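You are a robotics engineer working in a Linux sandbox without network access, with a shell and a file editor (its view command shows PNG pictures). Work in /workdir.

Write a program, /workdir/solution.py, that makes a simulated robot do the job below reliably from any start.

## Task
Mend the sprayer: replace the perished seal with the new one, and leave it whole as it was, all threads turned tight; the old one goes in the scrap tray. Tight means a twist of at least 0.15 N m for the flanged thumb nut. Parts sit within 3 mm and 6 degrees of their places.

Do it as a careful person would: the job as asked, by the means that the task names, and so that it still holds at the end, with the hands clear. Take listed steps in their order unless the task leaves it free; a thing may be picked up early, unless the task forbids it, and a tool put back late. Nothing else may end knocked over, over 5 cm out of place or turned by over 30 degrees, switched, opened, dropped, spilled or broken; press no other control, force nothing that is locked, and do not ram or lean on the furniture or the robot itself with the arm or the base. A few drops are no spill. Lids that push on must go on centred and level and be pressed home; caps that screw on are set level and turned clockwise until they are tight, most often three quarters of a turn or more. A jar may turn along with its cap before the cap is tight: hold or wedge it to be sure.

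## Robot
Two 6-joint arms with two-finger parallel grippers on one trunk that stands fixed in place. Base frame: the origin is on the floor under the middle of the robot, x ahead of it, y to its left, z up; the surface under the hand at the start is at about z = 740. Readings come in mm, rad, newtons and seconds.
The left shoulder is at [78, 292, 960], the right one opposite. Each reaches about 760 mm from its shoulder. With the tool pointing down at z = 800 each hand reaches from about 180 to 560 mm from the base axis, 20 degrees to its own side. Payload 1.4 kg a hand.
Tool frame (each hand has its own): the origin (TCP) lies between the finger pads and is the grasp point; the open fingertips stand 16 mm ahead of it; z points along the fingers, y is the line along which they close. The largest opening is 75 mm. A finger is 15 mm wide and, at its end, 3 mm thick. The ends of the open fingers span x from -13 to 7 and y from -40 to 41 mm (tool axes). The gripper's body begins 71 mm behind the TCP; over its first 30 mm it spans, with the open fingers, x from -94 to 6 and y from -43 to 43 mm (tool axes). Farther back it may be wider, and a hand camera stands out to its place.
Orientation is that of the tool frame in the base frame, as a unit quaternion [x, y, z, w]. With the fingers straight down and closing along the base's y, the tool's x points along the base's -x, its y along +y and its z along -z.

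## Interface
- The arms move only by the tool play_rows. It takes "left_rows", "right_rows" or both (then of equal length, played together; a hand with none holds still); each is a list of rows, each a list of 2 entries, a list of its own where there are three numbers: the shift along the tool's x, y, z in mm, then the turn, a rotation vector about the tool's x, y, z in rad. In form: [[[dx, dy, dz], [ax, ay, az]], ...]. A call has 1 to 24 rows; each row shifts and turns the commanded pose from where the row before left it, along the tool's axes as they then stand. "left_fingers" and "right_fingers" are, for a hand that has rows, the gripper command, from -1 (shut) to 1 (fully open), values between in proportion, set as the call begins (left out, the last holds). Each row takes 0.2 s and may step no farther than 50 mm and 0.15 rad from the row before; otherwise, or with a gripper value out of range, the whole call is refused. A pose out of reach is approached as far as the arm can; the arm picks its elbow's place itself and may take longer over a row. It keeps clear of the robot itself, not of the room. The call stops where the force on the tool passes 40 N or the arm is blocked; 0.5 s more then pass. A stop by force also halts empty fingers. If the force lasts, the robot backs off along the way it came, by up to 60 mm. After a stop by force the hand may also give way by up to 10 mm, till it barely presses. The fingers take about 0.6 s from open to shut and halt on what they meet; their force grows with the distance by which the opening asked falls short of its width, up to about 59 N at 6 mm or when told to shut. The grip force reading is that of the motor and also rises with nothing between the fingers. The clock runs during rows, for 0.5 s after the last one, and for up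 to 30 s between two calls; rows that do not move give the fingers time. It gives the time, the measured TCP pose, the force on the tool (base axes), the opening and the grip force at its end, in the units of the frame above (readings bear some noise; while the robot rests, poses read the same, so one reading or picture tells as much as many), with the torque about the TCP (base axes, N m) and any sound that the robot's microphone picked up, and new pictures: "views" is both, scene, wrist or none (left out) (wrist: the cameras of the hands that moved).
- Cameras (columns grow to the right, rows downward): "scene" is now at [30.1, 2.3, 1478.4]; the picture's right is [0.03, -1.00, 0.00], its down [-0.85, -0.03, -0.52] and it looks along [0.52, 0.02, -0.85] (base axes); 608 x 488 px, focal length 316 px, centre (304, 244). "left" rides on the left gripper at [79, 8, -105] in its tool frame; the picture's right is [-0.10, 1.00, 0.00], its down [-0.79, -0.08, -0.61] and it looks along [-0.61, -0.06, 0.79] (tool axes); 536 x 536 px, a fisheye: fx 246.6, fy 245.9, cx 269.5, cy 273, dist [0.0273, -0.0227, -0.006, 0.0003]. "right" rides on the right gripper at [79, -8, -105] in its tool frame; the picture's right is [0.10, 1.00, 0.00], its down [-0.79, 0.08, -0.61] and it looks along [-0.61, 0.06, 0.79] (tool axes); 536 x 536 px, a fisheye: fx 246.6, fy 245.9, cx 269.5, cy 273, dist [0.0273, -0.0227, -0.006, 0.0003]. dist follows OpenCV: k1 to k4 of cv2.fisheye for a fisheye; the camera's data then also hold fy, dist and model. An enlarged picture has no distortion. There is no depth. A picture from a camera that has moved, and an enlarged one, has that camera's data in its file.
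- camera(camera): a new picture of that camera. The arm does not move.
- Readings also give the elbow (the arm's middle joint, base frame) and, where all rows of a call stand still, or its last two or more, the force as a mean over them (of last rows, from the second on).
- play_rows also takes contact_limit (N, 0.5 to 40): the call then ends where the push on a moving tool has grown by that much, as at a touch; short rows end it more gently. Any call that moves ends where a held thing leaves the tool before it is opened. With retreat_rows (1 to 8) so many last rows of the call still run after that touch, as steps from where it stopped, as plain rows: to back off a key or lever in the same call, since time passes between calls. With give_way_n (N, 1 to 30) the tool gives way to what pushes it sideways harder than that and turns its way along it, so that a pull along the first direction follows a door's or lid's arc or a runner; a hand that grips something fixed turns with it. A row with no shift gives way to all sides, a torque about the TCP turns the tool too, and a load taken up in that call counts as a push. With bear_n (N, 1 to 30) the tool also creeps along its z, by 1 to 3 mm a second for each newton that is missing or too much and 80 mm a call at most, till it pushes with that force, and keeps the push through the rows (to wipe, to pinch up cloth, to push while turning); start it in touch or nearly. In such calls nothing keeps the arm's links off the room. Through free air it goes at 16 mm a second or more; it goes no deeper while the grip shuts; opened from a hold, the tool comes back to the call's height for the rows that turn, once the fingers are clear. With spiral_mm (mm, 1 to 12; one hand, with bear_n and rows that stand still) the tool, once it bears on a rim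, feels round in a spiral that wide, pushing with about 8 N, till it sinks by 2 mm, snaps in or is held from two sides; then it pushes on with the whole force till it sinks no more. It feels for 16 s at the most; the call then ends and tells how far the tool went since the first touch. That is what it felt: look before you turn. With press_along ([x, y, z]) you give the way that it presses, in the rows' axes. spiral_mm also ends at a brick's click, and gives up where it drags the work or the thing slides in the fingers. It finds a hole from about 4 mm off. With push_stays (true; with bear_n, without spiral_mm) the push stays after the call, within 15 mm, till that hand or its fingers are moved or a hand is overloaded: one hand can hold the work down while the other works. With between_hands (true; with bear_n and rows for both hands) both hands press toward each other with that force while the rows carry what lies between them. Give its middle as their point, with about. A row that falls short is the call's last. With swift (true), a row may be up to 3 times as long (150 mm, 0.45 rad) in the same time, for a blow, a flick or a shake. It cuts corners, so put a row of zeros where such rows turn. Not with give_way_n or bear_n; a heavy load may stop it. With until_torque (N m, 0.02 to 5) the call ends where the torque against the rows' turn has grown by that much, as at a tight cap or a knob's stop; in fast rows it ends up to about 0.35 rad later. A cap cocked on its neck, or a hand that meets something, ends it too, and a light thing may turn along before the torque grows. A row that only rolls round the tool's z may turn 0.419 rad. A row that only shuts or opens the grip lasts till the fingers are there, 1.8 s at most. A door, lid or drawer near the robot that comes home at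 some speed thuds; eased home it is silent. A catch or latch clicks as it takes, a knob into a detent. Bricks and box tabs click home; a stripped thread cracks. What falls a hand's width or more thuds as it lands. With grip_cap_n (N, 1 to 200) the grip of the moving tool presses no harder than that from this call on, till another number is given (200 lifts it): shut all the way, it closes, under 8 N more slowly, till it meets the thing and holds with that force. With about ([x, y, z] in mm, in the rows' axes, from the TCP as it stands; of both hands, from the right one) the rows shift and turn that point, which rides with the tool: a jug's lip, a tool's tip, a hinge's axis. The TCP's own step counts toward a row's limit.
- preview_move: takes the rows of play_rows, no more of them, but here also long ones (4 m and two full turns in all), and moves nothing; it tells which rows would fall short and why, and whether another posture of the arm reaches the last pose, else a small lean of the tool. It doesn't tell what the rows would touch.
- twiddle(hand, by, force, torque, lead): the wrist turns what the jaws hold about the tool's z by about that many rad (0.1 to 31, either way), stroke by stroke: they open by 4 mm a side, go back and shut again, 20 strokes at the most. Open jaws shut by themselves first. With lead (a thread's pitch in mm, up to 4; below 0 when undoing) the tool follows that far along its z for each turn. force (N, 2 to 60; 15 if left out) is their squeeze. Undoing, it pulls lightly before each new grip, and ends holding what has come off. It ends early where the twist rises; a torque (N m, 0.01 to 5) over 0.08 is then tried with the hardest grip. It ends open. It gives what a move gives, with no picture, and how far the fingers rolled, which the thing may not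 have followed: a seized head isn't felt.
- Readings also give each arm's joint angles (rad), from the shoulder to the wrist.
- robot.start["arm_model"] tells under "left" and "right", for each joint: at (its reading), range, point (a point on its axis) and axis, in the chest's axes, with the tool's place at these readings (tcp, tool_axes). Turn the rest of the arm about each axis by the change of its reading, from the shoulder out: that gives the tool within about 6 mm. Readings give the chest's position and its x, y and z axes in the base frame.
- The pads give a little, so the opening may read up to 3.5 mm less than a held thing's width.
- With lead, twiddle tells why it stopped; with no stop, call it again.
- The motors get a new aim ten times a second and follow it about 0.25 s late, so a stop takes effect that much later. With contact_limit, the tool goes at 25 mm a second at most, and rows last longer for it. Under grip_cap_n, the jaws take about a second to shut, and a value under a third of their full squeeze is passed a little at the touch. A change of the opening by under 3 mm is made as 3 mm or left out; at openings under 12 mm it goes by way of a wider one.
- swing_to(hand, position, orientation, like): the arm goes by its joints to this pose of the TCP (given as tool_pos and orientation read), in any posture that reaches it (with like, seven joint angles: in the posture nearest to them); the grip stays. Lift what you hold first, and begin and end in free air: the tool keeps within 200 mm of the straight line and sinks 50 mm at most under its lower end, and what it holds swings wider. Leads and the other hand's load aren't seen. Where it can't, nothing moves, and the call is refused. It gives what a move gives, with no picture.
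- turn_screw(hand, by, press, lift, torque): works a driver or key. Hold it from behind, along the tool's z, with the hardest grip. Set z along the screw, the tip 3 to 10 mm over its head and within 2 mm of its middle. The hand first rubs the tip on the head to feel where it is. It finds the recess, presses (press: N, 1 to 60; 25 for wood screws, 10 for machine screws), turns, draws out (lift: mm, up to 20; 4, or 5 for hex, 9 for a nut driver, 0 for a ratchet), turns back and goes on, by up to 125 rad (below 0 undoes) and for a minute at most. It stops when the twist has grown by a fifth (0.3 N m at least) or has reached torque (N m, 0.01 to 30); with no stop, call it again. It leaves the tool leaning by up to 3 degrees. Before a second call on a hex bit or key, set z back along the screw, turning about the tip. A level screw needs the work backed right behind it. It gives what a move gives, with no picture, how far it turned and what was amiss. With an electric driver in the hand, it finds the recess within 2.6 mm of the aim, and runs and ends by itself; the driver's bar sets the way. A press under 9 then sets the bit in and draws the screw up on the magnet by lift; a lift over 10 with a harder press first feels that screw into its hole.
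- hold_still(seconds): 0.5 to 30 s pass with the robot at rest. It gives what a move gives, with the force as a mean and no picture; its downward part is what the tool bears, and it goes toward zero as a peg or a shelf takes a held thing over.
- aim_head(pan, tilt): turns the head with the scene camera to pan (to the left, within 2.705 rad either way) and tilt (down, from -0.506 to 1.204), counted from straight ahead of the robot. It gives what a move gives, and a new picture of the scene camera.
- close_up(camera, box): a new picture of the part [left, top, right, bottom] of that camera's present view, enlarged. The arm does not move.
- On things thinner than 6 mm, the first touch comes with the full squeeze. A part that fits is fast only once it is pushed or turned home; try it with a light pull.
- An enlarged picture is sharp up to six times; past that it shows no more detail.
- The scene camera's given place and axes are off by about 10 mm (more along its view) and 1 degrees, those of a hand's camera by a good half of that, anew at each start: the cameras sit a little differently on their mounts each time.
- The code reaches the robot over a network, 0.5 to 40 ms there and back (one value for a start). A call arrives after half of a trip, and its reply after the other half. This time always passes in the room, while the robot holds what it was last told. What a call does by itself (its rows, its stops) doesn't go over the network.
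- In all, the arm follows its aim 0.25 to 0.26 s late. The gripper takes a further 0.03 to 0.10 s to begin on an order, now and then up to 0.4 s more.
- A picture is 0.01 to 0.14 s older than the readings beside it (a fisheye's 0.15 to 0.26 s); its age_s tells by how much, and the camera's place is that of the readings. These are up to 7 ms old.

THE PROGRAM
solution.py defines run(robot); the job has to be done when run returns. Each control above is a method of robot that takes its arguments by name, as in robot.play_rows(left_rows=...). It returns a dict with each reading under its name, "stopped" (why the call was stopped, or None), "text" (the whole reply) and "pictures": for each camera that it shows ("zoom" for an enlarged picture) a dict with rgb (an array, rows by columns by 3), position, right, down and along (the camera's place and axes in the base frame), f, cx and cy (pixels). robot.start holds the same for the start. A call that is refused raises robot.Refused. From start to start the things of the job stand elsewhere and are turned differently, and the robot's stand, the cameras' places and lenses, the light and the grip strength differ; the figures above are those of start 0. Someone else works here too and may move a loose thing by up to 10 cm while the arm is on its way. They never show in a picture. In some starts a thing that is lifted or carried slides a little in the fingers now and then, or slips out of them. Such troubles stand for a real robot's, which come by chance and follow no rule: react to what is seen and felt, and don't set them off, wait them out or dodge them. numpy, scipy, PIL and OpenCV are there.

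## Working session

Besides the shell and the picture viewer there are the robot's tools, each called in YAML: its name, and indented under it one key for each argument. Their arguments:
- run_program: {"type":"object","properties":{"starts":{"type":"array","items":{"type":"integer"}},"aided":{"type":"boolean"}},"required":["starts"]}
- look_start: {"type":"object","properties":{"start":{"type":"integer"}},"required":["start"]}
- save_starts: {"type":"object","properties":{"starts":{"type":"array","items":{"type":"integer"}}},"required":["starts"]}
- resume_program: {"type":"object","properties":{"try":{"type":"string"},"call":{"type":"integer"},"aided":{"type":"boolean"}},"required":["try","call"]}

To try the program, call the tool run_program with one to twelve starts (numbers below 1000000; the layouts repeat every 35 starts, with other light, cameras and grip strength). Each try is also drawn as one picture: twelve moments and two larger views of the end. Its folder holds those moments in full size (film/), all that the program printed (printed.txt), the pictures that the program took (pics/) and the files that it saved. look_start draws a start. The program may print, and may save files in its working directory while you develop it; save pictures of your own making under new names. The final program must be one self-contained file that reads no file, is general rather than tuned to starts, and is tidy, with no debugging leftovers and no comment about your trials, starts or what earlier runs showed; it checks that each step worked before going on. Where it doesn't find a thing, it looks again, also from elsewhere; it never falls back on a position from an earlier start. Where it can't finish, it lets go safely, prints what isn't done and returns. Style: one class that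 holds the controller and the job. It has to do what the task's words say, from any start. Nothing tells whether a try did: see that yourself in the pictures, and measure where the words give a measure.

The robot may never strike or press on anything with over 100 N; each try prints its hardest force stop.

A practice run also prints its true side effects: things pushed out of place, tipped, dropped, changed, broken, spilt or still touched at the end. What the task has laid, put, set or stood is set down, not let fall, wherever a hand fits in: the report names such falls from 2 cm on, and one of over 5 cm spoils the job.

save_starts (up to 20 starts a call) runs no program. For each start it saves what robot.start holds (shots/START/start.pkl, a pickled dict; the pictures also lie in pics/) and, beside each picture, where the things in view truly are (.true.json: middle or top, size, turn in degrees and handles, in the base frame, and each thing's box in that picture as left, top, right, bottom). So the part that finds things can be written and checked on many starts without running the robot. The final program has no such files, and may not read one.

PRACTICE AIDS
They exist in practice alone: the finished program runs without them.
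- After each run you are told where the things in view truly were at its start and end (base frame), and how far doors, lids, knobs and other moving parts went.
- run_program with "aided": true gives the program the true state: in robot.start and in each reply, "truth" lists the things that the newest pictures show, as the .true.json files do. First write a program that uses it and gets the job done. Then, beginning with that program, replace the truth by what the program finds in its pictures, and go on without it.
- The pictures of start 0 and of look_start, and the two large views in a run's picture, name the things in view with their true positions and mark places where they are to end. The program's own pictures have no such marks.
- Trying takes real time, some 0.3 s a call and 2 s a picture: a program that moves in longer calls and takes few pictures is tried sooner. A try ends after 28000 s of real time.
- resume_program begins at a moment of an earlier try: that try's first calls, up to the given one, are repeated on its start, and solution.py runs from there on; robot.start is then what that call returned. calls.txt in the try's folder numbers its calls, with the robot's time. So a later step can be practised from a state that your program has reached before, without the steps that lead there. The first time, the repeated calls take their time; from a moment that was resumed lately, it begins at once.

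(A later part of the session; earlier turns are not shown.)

```bash
cd /workdir && ./b.sh e15.py && wc -l solution.py src/*.py && cat b.sh fin.sh e15.py && cat src/a_head.py src/a_parts.py
```

```text
  1485 solution.py
    24 src/a_head.py
    36 src/a_parts.py
   584 src/b_core.py
   115 src/c_1find.py
   159 src/c_2hand.py
   469 src/c_3steps.py
    91 src/dev.py
     4 src/z_run.py
  2967 total
#!/bin/bash
cd /workdir; cat src/a_head.py src/a_parts.py src/b_core.py $(ls src/c_*.py 2>/dev/null) src/dev.py $1 > solution.py; python3 -m py_compile solution.py
#!/bin/bash
cd /workdir; cat src/a_head.py src/a_parts.py src/b_core.py src/c_*.py src/z_run.py > solution.py; python3 -m py_compile solution.py
def run(robot):
    j=Dev(robot); P('wall',time.strftime('%X'))
    try:
        j.mend()
    except Exception:
        P(traceback.format_exc()); print('EXC',traceback.format_exc()[-300:])
    j.state(); P('wall',time.strftime('%X'),'cpu',time.process_time())
"""Mend the sprayer: strip the valve, scrap the perished seal, rebuild it on the new one.

Lengths are in mm and poses are 4 x 4 matrices. The bench frame has its origin on the
table under the valve's stem, z up and -y along the valve's handle.
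"""
from contextlib import suppress

import cv2
import numpy as np
from scipy.optimize import least_squares
from scipy.spatial.transform import Rotation

UP = np.array([0.0, 0.0, 1.0])
STILL = [[0, 0, 0], [0, 0, 0]]
HANDS = ("left", "right")
JOINTS = [0, 1, 3, 4, 5, 6]
TABLE_Z = 740.0
PLATFORM_X = 180.0
STEM_TOP = 139.0
THREAD_TOP = 131.3
PITCH = 1.25
TIGHT = 0.3
HARD_GRIP = 55
ABOVE_SEAL = ("strainer", "face", "ring", "nut")
PLATE = (55.0, 85.1)
FINGER_OUTLINE = (
    ([(7, 39.0, 12.6), (7, 39.73, 10.22), (7, 40.84, 4.12), (7, 42.37, -4.32), (7, 43.81, -11.98)], 2.0),
    ([(7, 38.0, 13.4), (7, 38.8, 13.4)], 0.2),
    ([(3.6, 37.5, 16.2), (-4.5, 37.5, 16.25)], 1.0),
    ([(-6.6, 37.5, 15.5), (-12.55, 37.5, 9.12), (-18.87, 37.5, 2.11), (-22.9, 37.5, -3.66)], 1.5),
)
PINCH = np.array([1.0, 0.0, 13.0])
FINGERTIP = np.array([3.0, 0.0, 16.3])
CAMERA = np.array([79.0, 0.0, -105.0])

# Heights count from a part's foot. seat: where the foot belongs on the stem. circles: edges, as
# (radius, height). tubes: the body, as (inner, outer, bottom, top). patch: a circle on which it
# has its tint, log(red / green) and log(blue / green). grip: the fingertips' height, the width
# there and the squeeze.
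SEAL = dict(seat=82, radius=22.5, height=10, circles=[(22.4, 9.55), (22.35, 0.2), (5.02, 8.85), (6.2, 10.1)],
            tubes=[(5, 22.4, 0, 9.5)], patch=(14, 10), grip=(2.5, 45, 14), least=40.5, soft=True)
PARTS = {
    "old seal": dict(SEAL, tint=(0.27, -0.28)),
    "new seal": dict(SEAL, tint=(-1.08, -0.75)),
    "strainer": dict(seat=92, radius=24.5, height=12,
                     circles=[(24.05, 12), (24.4, 0.3), (21, 12), (9, 12), (5.02, 10.8), (6.2, 12)],
                     tubes=[(5, 24.3, 0, 11.6)], patch=(15, 12), tint=(0.0, -0.04), grip=(2.5, 49, 16), least=45.5),
    "face": dict(seat=104, radius=26.5, height=20,
                 circles=[(26.5, 9.25), (26.5, 0.25), (20, 19.74), (19.97, 10.2), (5.02, 19.02), (6.25, 20.2)],
                 tubes=[(5, 26.5, 0, 9.3), (5, 20, 9, 19.7)], patch=(11, 20), tint=(0.02, -0.07), grip=(13, 40, 18), least=36.5),
    "ring": dict(seat=114, radius=29, height=10,
                 circles=[(29, 9.3), (29, 0.22), (20.76, 8.3), (20.78, 1.03), (22.24, 9.91)],
                 tubes=[(20.8, 29, 0, 9.2)], patch=(25.5, 10), tint=(-0.95, 0.78), grip=(2.5, 58, 25), least=24, soft=True),
    "nut": dict(seat=124, radius=23.5, height=20, circles=[(23.5, 2.4), (13.8, 19.7), (4.3, 19.1), (5.24, 19.85)],
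                tubes=[(4.3, 23.5, 0, 2.4), (4.3, 14, 1.5, 19.6)], patch=(10, 20), tint=(0.22, -1.07), grip=(7, 28, 34), least=24.5),
    "tray": dict(radius=65, height=30, patch=(30, 4), tint=(1.5, -0.13)),
}
VALVE_TUBES = [(-1, 25, 62, 82), (-1, 15, 45, 63), (-1, 4.45, 81, 125), (-1, 3.4, 124, STEM_TOP)]
BARE_TINTS = {0.0: (0.02, -0.08), 8.0: (0.17, -1.33)}
```

```bash
cd /workdir && cat src/b_core.py
```

```text
class Unfinished(Exception):
    """A step could not be done."""


class Dropped(Exception):
    """The held part has left the fingers."""


class SprayerJob:
    """The controller of both arms, their cameras and the job."""

    def __init__(self, robot):
        self.robot = robot
        self.now = robot.start
        chest = self.pose(np.array(self.now["chest axes"]).T, self.now["chest position"])
        self.arm = {hand: self.arm_model(self.now["arm_model"][hand], chest) for hand in HANDS}
        self.room = self.pose(at=(0, 0, -TABLE_Z))
        self.base = {hand: self.room for hand in HANDS}
        self.offsets = {hand: np.zeros(6) for hand in HANDS}
        self.mount = {hand: np.eye(4) for hand in HANDS}
        self.trim = {hand: np.eye(4) for hand in HANDS}
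        self.sightings = {hand: [] for hand in HANDS}
        self.aim = {hand: self.joints(hand) for hand in HANDS}
        play = np.array([4, 10, 10, 7, 5, 5]) * 1e-3
        self.play = {hand: np.array([-play, play]) for hand in HANDS}
        self.stack = ["old seal", *ABOVE_SEAL]
        self.lying = {}
        self.held = {hand: None for hand in HANDS}
        self.hand, self.lean, self.facing, self.stroke = "left", 0.0, 0.0, (0.0, 0.0)
        self.active = self.handover = None

    # ------------------------------------------------------------------ geometry

    @staticmethod
    def pose(turn=None, at=(0, 0, 0)):
        """A pose from a rotation (matrix or rotation vector) and a position."""
        pose = np.eye(4)
        if turn is not None:
            turn = np.asarray(turn, float)
            pose[:3, :3] = turn if turn.ndim == 2 else cv2.Rodrigues(turn)[0]
        pose[:3, 3] = at
        return pose

    @staticmethod
    def inverse(pose):
        return np.linalg.inv(pose)

    @staticmethod
    def apply(pose, points):
        return np.asarray(points, float) @ pose[:3, :3].T + pose[:3, 3]

    @staticmethod
    def unit(vectors):
        return vectors / np.maximum(np.linalg.norm(vectors, axis=-1, keepdims=True), 1e-9)

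    @staticmethod
    def gap(goal, pose):
        """The shift and the turn that lead from pose to goal, as six numbers."""
        turn = Rotation.from_matrix(goal[:3, :3] @ pose[:3, :3].T).as_rotvec()
        return np.r_[goal[:3, 3] - pose[:3, 3], turn]

    def nudged(self, pose, shift=(0, 0, 0), turn=(0, 0, 0), about=None):
        """The pose turned about a point (its own origin by default) and shifted."""
        about = pose[:3, 3] if about is None else np.asarray(about, float)
        return self.pose(turn, about + shift) @ self.pose(at=-about) @ pose

    def stance(self, at, heading, lean):
        """A tool pose with the fingers down and leaning toward the heading, away from the camera."""
        turn = Rotation.from_euler("ZY", [heading, -lean]).as_matrix()
        return self.pose(turn @ np.diag([-1.0, 1.0, -1.0]), at)

    # ------------------------------------------------------------------ kinematics

    def arm_model(self, model, chest):
        left, _, right = np.linalg.svd(np.array(model["tool_axes"]).T)
        return dict(
            at=np.array(model["at"])[JOINTS],
            range=np.array(model["range"])[JOINTS],
            points=self.apply(chest, np.array(model["point"])[JOINTS]),
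            axes=self.unit(np.array(model["axis"])[JOINTS] @ chest[:3, :3].T),
            tool=chest @ self.pose(left @ right, model["tcp"]))

    def forward(self, hand, angles):
        """The tool's pose in the robot's frame and its Jacobian."""
        arm, pose, axes, points = self.arm[hand], np.eye(4), [], []
        for axis, point, angle in zip(arm["axes"], arm["points"], angles - arm["at"]):
            axes.append(pose[:3, :3] @ axis)
            points.append(self.apply(pose, point))
            joint = self.pose(axis * angle)
            joint[:3, 3] = point - joint[:3, :3] @ point
            pose = pose @ joint
        pose = pose @ arm["tool"]
        return pose, np.hstack([np.cross(axes, pose[:3, 3] - points), axes]).T

    def solve(self, hand, goal, angles):
        """Joint readings that bring the tool to a bench pose, and by how much they miss it."""
        goal = self.inverse(self.base[hand]) @ self.inverse(self.trim[hand]) @ goal
        low, high = self.arm[hand]["range"].T
        low = np.maximum(low + 0.04, [-9, -9, 0.4, -9, -9, -9])
        weight = np.array([1, 1, 1, 200, 200, 200])
        for _ in range(40):
            pose, jacobian = self.forward(hand, angles + self.offsets[hand])
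            miss = self.gap(goal, pose) * weight
            if np.linalg.norm(miss) < 0.02:
                break
            jacobian = jacobian * weight[:, None]
            step = np.linalg.solve(jacobian.T @ jacobian + 9 * np.eye(6), jacobian.T @ miss)
            angles = np.clip(angles + step * min(1, 0.3 / np.abs(step).max()), low, high - 0.04)
        return angles, np.linalg.norm(miss)

    def read_pose(self, hand):
        turn = Rotation.from_quat(self.now[hand + "_orientation"]).as_matrix()
        return self.pose(turn, self.now[hand + "_tool_pos"])

    def joints(self, hand):
        """The joint readings, sharpened with the finer reading of the tool's pose."""
        angles = np.array(self.now[hand + "_joint angles"])[JOINTS]
        pose, jacobian = self.forward(hand, angles)
        noise = np.diag([0.1] * 3 + [1e-3] * 3) ** 2 / 8e-4 ** 2
        miss = self.gap(self.read_pose(hand), pose)
        return angles + jacobian.T @ np.linalg.solve(jacobian @ jacobian.T + noise, miss)

    def tool(self, hand):
        """Where the tool truly is in the bench frame, as far as is known."""
        return self.trim[hand] @ self.base[hand] @ self.forward(hand, self.joints(hand) + self.offsets[hand])[0]

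    def heading(self, hand, at):
        """The direction from the shoulder to a point."""
        away = np.asarray(at) - self.apply(self.base[hand], self.arm[hand]["points"][0])
        return np.arctan2(away[1], away[0])

    def ahead(self, hand, at):
        """How far a point lies ahead of the platform that the arms stand on."""
        return self.apply(self.inverse(self.base[hand]), at)[0] - PLATFORM_X

    def reaches(self, hand, goal):
        angles, miss = self.solve(hand, goal, self.arm[hand]["at"])
        return miss < 0.5 and angles[2] > 0.65

    def learn(self, hand, seen):
        """Take in a tool pose seen by the camera: refit the joints' offsets and the robot's stand."""
        self.sightings[hand].append((self.joints(hand), seen))
        kept = []
        for angles, pose in reversed(self.sightings[hand]):
            if all(np.abs(angles - other).max() > 0.08 for other, _ in kept):
                kept.append((angles, pose))
        self.sightings[hand] = kept[::-1]

        def base(x):
            return self.pose(x[9] * UP, x[6:9]) @ self.room

        def misses(x):
            rows = [x / np.array([0.03, 0.03, 0.03, 0.05, 0.05, 0.05, 15, 15, 2, 0.04])]
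            for angles, pose in kept:
                miss = self.gap(pose, base(x) @ self.forward(hand, angles + x[:6])[0])
                rows.append(miss / np.array([0.8] * 3 + [0.006] * 3))
            return np.concatenate(rows)

        x = least_squares(misses, np.zeros(10), x_scale=[0.01] * 6 + [4] * 3 + [0.01], max_nfev=6).x
        self.offsets[hand], self.base[hand], self.trim[hand] = x[:6], base(x), np.eye(4)
        self.trim[hand] = self.pose(at=seen[:3, 3] - self.tool(hand)[:3, 3])

    # ------------------------------------------------------------------ motion

    def call(self, name, **arguments):
        reply = getattr(self.robot, name)(**arguments)
        if "left_tool_pos" in reply:
            self.now = reply
        return reply

    def play_rows(self, hand, rows, **options):
        for first in range(0, len(rows), 24):
            reply = self.call("play_rows", **{hand + "_rows": rows[first:first + 24]}, **options)
            short = "out of reach" in reply["text"]
            if short or reply["stopped"]:
                self.aim[hand] = self.joints(hand) + short * self.play[hand].mean(0)
            if self.held[hand] and reply[hand + "_grip_width"] < PARTS[self.held[hand][0]]["least"] - 6:
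                raise Dropped
            if short or reply["stopped"]:
                return False
        return True

    def row(self, pose, way):
        """A shift and a turn as a row, which counts along the tool's axes."""
        return (np.reshape(way, (2, 3)) @ pose[:3, :3]).tolist()

    def follow(self, hand, path, free=True, **options):
        """Lead the tool through bench poses, one a row, pulling each joint across its play."""
        angles = anchor = self.joints(hand)
        play, last, rows = self.play[hand], self.forward(hand, self.aim[hand])[0], []
        for goal in path:
            angles, miss = self.solve(hand, goal, angles)
            if miss > 30:
                raise Unfinished(f"a place is out of the {hand} arm's reach")
            anchor = np.clip(anchor, angles - 0.004, angles + 0.004)
            way = (angles - anchor) / 0.004
            shares = np.array([1 - way, 1 + way]) / 2
            self.aim[hand] = angles + (shares * play).sum(0)
            whole = self.gap(self.forward(hand, self.aim[hand])[0], last)
            parts = int(np.ceil(max(np.linalg.norm(whole[:3]) / 48, np.linalg.norm(whole[3:]) / 0.145, 1)))
            for _ in range(parts):
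                rows.append(self.row(last, whole / parts))
                last = self.nudged(last, whole[:3] / parts, whole[3:] / parts)
        if not self.play_rows(hand, rows, **options):
            return False
        if free:
            play += 0.4 * shares * np.clip(angles - self.joints(hand), -0.02, 0.02)
            np.clip(play, -0.05, 0.05, out=play)
        return True

    def clear_of_body(self, hand, *goals):
        """Whether the arm keeps off the robot's own body on a way through these poses."""
        poses = [self.aim[hand]] + [self.solve(hand, goal, self.arm[hand]["at"])[0] for goal in goals]
        poses = [self.forward(hand, angles)[0] for angles in poses]
        rows = [self.row(last, self.gap(pose, last)) for last, pose in zip(poses, poses[1:])]
        return "robot's body" not in self.call("preview_move", **{hand + "_rows": rows})["text"]

    def bearing(self, hand, tool):
        """The direction that a tool pose faces, within half a turn of the arm's own."""
        own = self.heading(hand, tool[:3, 3])
        return own + (np.arctan2(-tool[0, 1], tool[1, 1]) - own + np.pi) % (2 * np.pi) - np.pi

    def line_of_poses(self, hand, start, goal, speed):
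        """Poses from start to goal at up to speed mm a row, easing in and out."""
        spin = (self.bearing(hand, goal) - self.bearing(hand, start)) * UP
        way = self.gap(self.nudged(goal, turn=-spin), start)
        length = max(np.linalg.norm(way[:3]), np.linalg.norm(way[3:] + spin) * 230)
        count = int(1.5 * length / speed + min(2, length / 4)) + 1
        shares = (1 - np.cos(np.pi * np.arange(1, count + 1) / count)) / 2
        return [self.nudged(self.nudged(start, s * way[:3], s * way[3:]), turn=s * spin) for s in shares]

    def move(self, hand, *goals, speed=35.0, free=True):
        """Go in straight lines through poses; a grip that merely slackens is no reason to stop."""
        for _ in range(3):
            path = [self.tool(hand)]
            for goal in goals:
                path += self.line_of_poses(hand, path[-1], goal, speed)
            if self.follow(hand, path[1:], free):
                return True
            if "left the tool" not in (self.now["stopped"] or ""):
                break
            self.play_rows(hand, [STILL] * 2)
        return False

    def settle(self, hand, goal, within=0.6, speed=20.0, tries=8):
        """Go to a pose in free air and creep up on it until the readings agree."""
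        play = self.play[hand].copy()
        for _ in range(tries):
            miss = self.gap(goal, self.tool(hand))
            if np.linalg.norm(miss[:3]) < within and np.linalg.norm(miss[3:]) < 0.015 * max(1, within):
                return True
            if not self.move(hand, goal, speed=speed):
                break
        if np.linalg.norm(self.gap(goal, self.tool(hand))[:3]) < within + 2:
            return True
        self.play[hand] = play
        return False

    def fingers(self, hand, opening, force=None):
        """Set the opening, or shut with a force; gives the opening that results."""
        options = {hand + "_fingers": float(np.clip(opening / 37.5 - 1, -1, 1))}
        if force:
            options["grip_cap_n"] = force
        for _ in range(2):
            if self.play_rows(hand, [STILL] * (4 if force else 2), **options):
                break
        return self.now[hand + "_grip_width"]

    # ------------------------------------------------------------------ pictures

    def view(self, picture, hand=None):
        """A picture with its camera's pose in the bench frame."""
        left, _, right = np.linalg.svd(np.array([picture[k] for k in ("right", "down", "along")]).T)
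        camera = self.pose(left @ right, picture["position"])
        solids = []
        if hand:
            on_tool = self.mount[hand] @ self.inverse(self.read_pose(hand)) @ camera
            camera = self.tool(hand) @ on_tool
            solids.append((self.inverse(on_tool), (), self.hand_boxes(self.now[hand + "_grip_width"])))
        else:
            camera = self.room @ camera
        image = cv2.GaussianBlur(picture["rgb"].astype(np.float32), (0, 0), 0.8)
        return dict(pose=camera, eye=camera[:3, 3], image=image, dist=picture.get("dist"), solids=solids,
                    f=np.array([picture["f"], picture.get("fy", picture["f"])]),
                    centre=np.array([picture["cx"], picture["cy"]]))

    def look(self, camera):
        picture = self.call("camera", camera=camera)["pictures"][camera]
        return self.view(picture, camera if camera in HANDS else None)

    def zoom(self, camera, whole, at, radius):
        """An enlarged picture of a ball round a point, which the whole view shows."""
        height, width = whole["image"].shape[:2]
        half = np.clip(whole["f"][0] * radius / np.linalg.norm(at - whole["eye"]), 40, 130)
        half = half * np.array([width / height, 1])
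        middle = np.clip(self.project(whole, at), half, np.array([width, height]) - half)
        box = [int(v) for v in (*(middle - half), *(middle + half))]
        picture = self.call("close_up", camera=camera, box=box)["pictures"]["zoom"]
        return self.view(picture, camera if camera in HANDS else None)

    @staticmethod
    def project(view, points):
        local = (points - view["eye"]) @ view["pose"][:3, :3]
        if view["dist"] is None:
            return view["centre"] + view["f"] * local[..., :2] / np.maximum(local[..., 2:], 1e-3)
        radius = np.maximum(np.linalg.norm(local[..., :2], axis=-1, keepdims=True), 1e-9)
        angle = np.arctan2(radius, local[..., 2:])
< truncated lines 309-340 >
... match(self, view, shape, pose, reach):
        """Pair the shape's visible edge points with the picture's edges within reach mm."""
        points, tangents = shape(self.apply(self.inverse(pose), view["eye"]))
        points, tangents = self.apply(pose, points), tangents @ pose[:3, :3].T
        pixels = self.project(view, points)
        keep = self.shows(view, pixels)
        for place, tubes, boxes in view["solids"]:
            local = self.inverse(view["pose"] @ place)
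            keep &= ~self.hidden(self.apply(local, points), self.apply(local, view["eye"]), tubes, boxes)
        if keep.sum() < 3:
            return None
        points, pixels = points[keep], pixels[keep]
        along = self.unit(self.project(view, points + 0.2 * tangents[keep]) - pixels)
        normals = along[:, ::-1] * [-1, 1]
        reach = max(1.5, reach * view["f"][0] / np.linalg.norm(points.mean(0) - view["eye"]))
        offsets, strength = self.edge_offsets(view, pixels, normals, reach)
        slopes = np.stack([((self.project(view, points + 0.1 * axis) - pixels) * normals).sum(1) * 10
                           for axis in np.eye(3)], 1)
        return points, slopes, offsets, np.clip((strength - 1.5) / 5, 0, 1), np.full(len(points), reach / 3)

    def fit(self, views, shape, pose, reaches, middle=(0, 0, 0), doubt=(30, 30, 30, 0.2, 0.2, 0.2), prior=None):
        """Refine a shape's pose on the edges; gives the pose and the share of edge points that agree."""
        prior = pose if prior is None else prior
        stiffness, centre = np.diag(1 / np.square(doubt, dtype=float)), self.pose(at=middle)
        for reach in reaches:
            pairs = [pair for pair in (self.match(view, shape, pose, reach) for view in views) if pair]
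            if not pairs:
                return pose, 0.0
            points, slopes, offsets, trust, spread = map(np.concatenate, zip(*pairs))
            pivot = self.apply(pose, middle)
            jacobian = np.hstack([slopes, np.cross(points - pivot, slopes)])
            pull, step = stiffness @ self.gap(prior @ centre, pose @ centre), np.zeros(6)
            for _ in range(6):
                weight = trust / (1 + ((offsets - jacobian @ step) / spread) ** 2) ** 2 / (2 * spread) ** 2
                step = np.linalg.solve(stiffness + jacobian.T @ (jacobian * weight[:, None]),
                                       pull + jacobian.T @ (weight * offsets))
            pose = self.nudged(pose, step[:3], step[3:], pivot)
        return pose, float(np.mean((np.abs(offsets - jacobian @ step) < 2 * spread) * (trust > 0.2)))

    @staticmethod
    def edge_field(view, blur):
        """The direction of the edges at each pixel (as a doubled angle), whatever their contrast."""
        image = np.sqrt(view["image"] + 10)
        gx, gy = cv2.Sobel(image, cv2.CV_32F, 1, 0) / 8, cv2.Sobel(image, cv2.CV_32F, 0, 1) / 8
        xx, xy, yy = (gx * gx).mean(2), (gx * gy).mean(2), (gy * gy).mean(2)
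        return cv2.GaussianBlur(np.dstack([xx - yy, 2 * xy]) / (xx + yy + 0.04)[..., None], (0, 0), blur)

    def agreement(self, view, field, points, tangents):
        """For each row of edge points, how well the picture's edges run along them."""
        pixels = self.project(view, points)
        u, v = np.moveaxis(self.unit(self.project(view, points + 0.5 * tangents) - pixels), -1, 0)
        edges = self.sample(field, pixels)
        return ((edges[..., 0] * (v * v - u * u) - edges[..., 1] * 2 * u * v) * self.shows(view, pixels)).mean(1)

    def sweep(self, view, shape, poses, middle, span, step, keep=4):
        """Swing each pose about the camera by up to span rad; gives the poses that suit the edges best."""
        field, eye, found = self.edge_field(view, max(1.0, 0.6 * step * view["f"][0])), view["eye"], []
        grid = np.arange(-span, span + 1e-9, step)
        for pose in poses:
            points, tangents = shape(self.apply(self.inverse(pose), eye))
            sight = self.unit(self.apply(pose, middle) - eye)
            across = self.unit(np.cross(sight, view["pose"][:3, 1]))
            turns = (grid[:, None, None] * across + grid[:, None] * np.cross(sight, across)).reshape(-1, 3)
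            swings = Rotation.from_rotvec(turns).as_matrix().transpose(0, 2, 1)
            merit = self.agreement(view, field, (self.apply(pose, points) - eye) @ swings + eye,
                                   tangents @ pose[:3, :3].T @ swings)
            found.append((merit.max(), self.nudged(pose, turn=turns[merit.argmax()], about=eye)))
        return [pose for _, pose in sorted(found, key=lambda item: -item[0])[:keep]]

    # ------------------------------------------------------------------ shapes

    @staticmethod
    def circle(radius, z, centre=(0, 0)):
        angles = np.linspace(0, 2 * np.pi, int(12 + 2.5 * radius), endpoint=False)
        cos, sin = np.cos(angles), np.sin(angles)
        return (np.stack([centre[0] + radius * cos, centre[1] + radius * sin, z + 0 * cos], 1),
                np.stack([-sin, cos, 0 * cos], 1))

    def line(self, start, end, spacing):
        start, way = np.asarray(start, float), np.subtract(end, start)
        count = max(1, int(np.linalg.norm(way) / spacing))
        return start + ((np.arange(count) + 0.5) / count)[:, None] * way, np.tile(self.unit(way), (count, 1))

    def rod(self, start, end, radius, eye, spacing):
        """The two outlines of a cylinder."""
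        axis = self.unit(np.subtract(end, start))
        toward = eye - start - axis * (axis @ (eye - start))
        cos = min(1.0, radius / np.linalg.norm(toward))
        toward = self.unit(toward)
        sides = [radius * (cos * toward + s * np.sqrt(1 - cos * cos) * np.cross(axis, toward)) for s in (-1, 1)]
        return [self.line(start + side, end + side, spacing) for side in sides]

    def hidden(self, points, eye, tubes=(), boxes=()):
        """Which points a tube about z (radii, heights) or a box hides from the eye."""
        steps = np.r_[np.arange(0.7, 12, 0.7), np.arange(12, 40, 1.5), np.arange(40, 170, 3.0)]
        rays = points[:, None] + steps[:, None] * self.unit(eye - points)[:, None]
        radius, z = np.hypot(rays[..., 0], rays[..., 1]), rays[..., 2]
        inside = np.zeros(radius.shape, bool)
        for inner, outer, bottom, top in tubes:
            inside |= (radius > inner + 0.4) & (radius < outer - 0.4) & (z > bottom + 0.4) & (z < top - 0.4)
        for low, high in boxes:
            inside |= ((rays > low) & (rays < high)).all(-1)
        return inside.any(1)

    def visible(self, edges, eye, tubes=(), boxes=()):
        points, tangents = (np.vstack(column) for column in zip(*edges))
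        keep = ~self.hidden(points, eye, tubes, boxes)
        return points[keep], tangents[keep]

    def finger_shape(self, eye):
        """The outline of the fully open fingertips in the tool's frame."""
        edges = [self.line(np.multiply(start, (1, side, 1)), np.multiply(end, (1, side, 1)), spacing)
                 for outline, spacing in FINGER_OUTLINE for start, end in zip(outline, outline[1:])
                 for side in (-1, 1)]
        return self.visible(edges, eye)

    @staticmethod
    def hand_boxes(opening):
        """Boxes in the tool's frame that hold the fingers and the gripper's body."""
        boxes = [((-95, -45, -150), (8, 45, -68))]
        for back, top, bottom, thick in ((-10, 8, 16.5, 4), (-24, -4, 10, 6), (-45, -24, -4, 12), (-95, -90, -24, 28)):
            inner, outer = opening / 2 + 0.5, opening / 2 + thick
            boxes += [((back, inner, top), (7.5, outer, bottom)), ((back, -outer, top), (7.5, -inner, bottom))]
        return boxes

    def part_edges(self, name, z=0.0):
        part = PARTS[name]
        return ([self.circle(radius, z + height) for radius, height in part["circles"]],
                [(inner, outer, z + bottom, z + top) for inner, outer, bottom, top in part["tubes"]])

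    def part_shape(self, name, blocked=(), squash=1.0):
        """The shape of a part that stands on z = 0, squashed along y and partly hidden by further tubes."""
        edges, tubes = self.part_edges(name)
        scale = np.array([1, squash, 1])
        return lambda eye: [column * scale for column in self.visible(edges, eye / scale, [*tubes, *blocked])]

    def stand_shape(self, eye):
        """The shape of the stand with the parts that are on it now."""
        edges, tubes = [self.circle(2.96, STEM_TOP), self.circle(4.45, 125.3)], list(VALVE_TUBES)
        edges += self.rod(84 * UP, 124 * UP, 4.45, eye, 1.5) + self.rod(126 * UP, 137.5 * UP, 3.95, eye, 1.0)
        if not self.stack:
            edges.append(self.circle(25, 82))
        for axis, (half, other) in enumerate((PLATE, PLATE[::-1])):
            for side in (-1, 1):
                out, along = side * np.eye(3)[axis], (other - 5) * np.eye(3)[1 - axis]
                middle = out * (half - 0.2) + UP * (4.2 if eye @ out > half else 11.7)
                edges.append(self.line(middle - along, middle + along, 5.0))
        edges += [self.circle(5.15, 15.4, (x, y)) for x in (-42.25, 42.25) for y in (-72.25, 72.25)]
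        for name in self.stack:
            more, solid = self.part_edges(name, PARTS[name]["seat"])
            edges, tubes = edges + more, tubes + solid
        handle = self.rod(np.array([0, -65, 39.8]), np.array([0, -122, 30.6]), 12.7, eye, 5.0)
        block = ((-22, -25, 0), (22, 25, 45))
        pieces = (self.visible(edges, eye, tubes, [block, ((-12, -127, 20), (12, -14, 55))]),
                  self.visible(handle, eye, tubes, [block]))
        return tuple(np.vstack(column) for column in zip(*pieces))

    # ------------------------------------------------------------------ finding the stand

    def top_view(self, view, x, y, z):
        """The picture as seen from straight above, on the grid x by y at height z, and what of it is shown."""
        points = np.stack([*np.meshgrid(x, y, indexing="ij"), np.full((len(x), len(y)), float(z))], -1)
        pixels = self.project(view, points)
        return self.sample(view["image"], pixels), self.shows(view, pixels)

    def dark_plates(self, view):
        """The likeliest places and turns of the stand's plate, a dark oblong on a light table."""
        x, y = np.arange(250, 720, 4.0), np.arange(-500, 500, 4.0)
        light = np.log(self.top_view(view, x, y, 10)[0].mean(2) + 15)
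        u, v = np.meshgrid(*[np.arange(-132, 133, 4.0)] * 2, indexing="ij")
        yaws, merits = np.arange(0, np.pi, np.pi / 18), []
        for yaw in yaws:
            a, b = u * np.cos(yaw) + v * np.sin(yaw), v * np.cos(yaw) - u * np.sin(yaw)
            within = np.abs(a) < PLATE[0], np.abs(b) < PLATE[1]
            zones = [within[0] & within[1]]
            zones += [within[1] & (np.abs(s * a - PLATE[0] - 14) < 8) for s in (-1, 1)]
            zones += [within[0] & (np.abs(s * b - PLATE[1] - 14) < 8) for s in (-1, 1)]
            means = [cv2.filter2D(light, -1, zone / zone.sum()) for zone in zones]
            merits.append(np.min(means[1:], 0) + np.mean(means[1:], 0) - 2 * means[0])
        merits = np.array(merits)
        for _ in range(3):
            k, i, j = np.unravel_index(merits.argmax(), merits.shape)
            merits[:, np.hypot(x[:, None] - x[i], y - y[j]) < 100] = -np.inf
            yield np.array([x[i], y[j], 0]), yaws[k]

    def find_stand(self):
        """Find the stand with the head's camera and make it the origin of the bench frame."""
        whole, middle, doubt = self.look("scene"), 50 * UP, (30, 30, 10, 0.02, 0.02, 0.2)
        for at, yaw in self.dark_plates(whole):
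            near = self.zoom("scene", whole, at + middle, 170)
            guesses = [self.pose((yaw + half + turn) * UP, at)
                       for half in (0, np.pi) for turn in (-0.2, -0.1, 0, 0.1, 0.2)]
            stand, share = max((self.fit([near], self.stand_shape, guess, (6, 4, 3, 2, 1.5), middle, doubt)
                                for guess in self.sweep(near, self.stand_shape, guesses, middle, 0.04, 0.004)),
                               key=lambda fit: fit[1])
            if share > 0.55:
                sight = self.apply(stand, middle) - near["eye"]
                foot = near["eye"] + sight * (middle[2] - near["eye"][2]) / sight[2] - middle
                self.room = self.inverse(self.pose(np.arctan2(stand[1, 0], stand[0, 0]) * UP, foot)) @ self.room
                self.base = {hand: self.room for hand in HANDS}
                return True
        return False

    def find_fingers(self, hand):
        """See where the open fingertips are, which tells how the hand's camera sits on its mount."""
        tool, middle, whole = self.tool(hand), 10 * UP, self.look(hand)
        tips = self.apply(tool, middle)
        guesses = [self.nudged(tool, (tips - whole["eye"]) * k) for k in np.arange(-0.12, 0.13, 0.04)]
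        views = [dict(view, solids=[]) for view in (whole, self.zoom(hand, whole, tips, 56))]
        doubt = (30, 30, 30, 0.02, 0.02, 0.02)
        seen, share = max((self.fit(views, self.finger_shape,
                                    self.nudged(tool, self.apply(guess, middle) - tips),
                                    (3, 2, 1, 1, 0.6, 0.4), middle, doubt)
                           for guess in self.sweep(whole, self.finger_shape, guesses, middle, 0.14, 0.008)),
                          key=lambda fit: fit[1])
        if share < 0.75:
            return False
        self.mount[hand] = self.inverse(seen) @ tool @ self.mount[hand]
        return True

    def fit_stand(self, views):
        """The stand's pose in a hand's views, sought ever more widely, and the share of edges that agree."""
        middle, here, fine = 70 * UP, np.eye(4), (3, 2, 1.2, 0.8, 0.6)
        best = self.fit(views, self.stand_shape, here, fine, middle)
        sight = middle - views[0]["eye"]
        for size, span in ((0.025, 0.06), (0.08, 0.22)):
            if best[1] > 0.75:
                break
            guesses = [self.nudged(here, sight * depth, self.unit(sight) * roll + UP * yaw, middle)
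                       for depth in (-size, 0, size) for roll in (-size, 0, size) for yaw in (-size, 0, size)]
            for guess in self.sweep(views[0], self.stand_shape, guesses, middle, span, span / 14, 6):
                guess = self.fit(views[:1], self.stand_shape, guess, np.array([6, 5, 4, 3, 2]) * (0.3 + 9 * size), middle)[0]
                best = max(best, self.fit(views, self.stand_shape, guess, fine, middle), key=lambda fit: fit[1])
        return best

    def sight_stand(self, hand, views):
        """Correct the arm's model and a hand's views by the stand in them; tells whether it was seen."""
        stand, share = self.fit_stand(views)
        if share < 0.62:
            return False
        self.learn(hand, self.inverse(stand) @ self.tool(hand))
        for view in views:
            view["pose"] = self.inverse(stand) @ view["pose"]
            view["eye"] = view["pose"][:3, 3]
        return True
```

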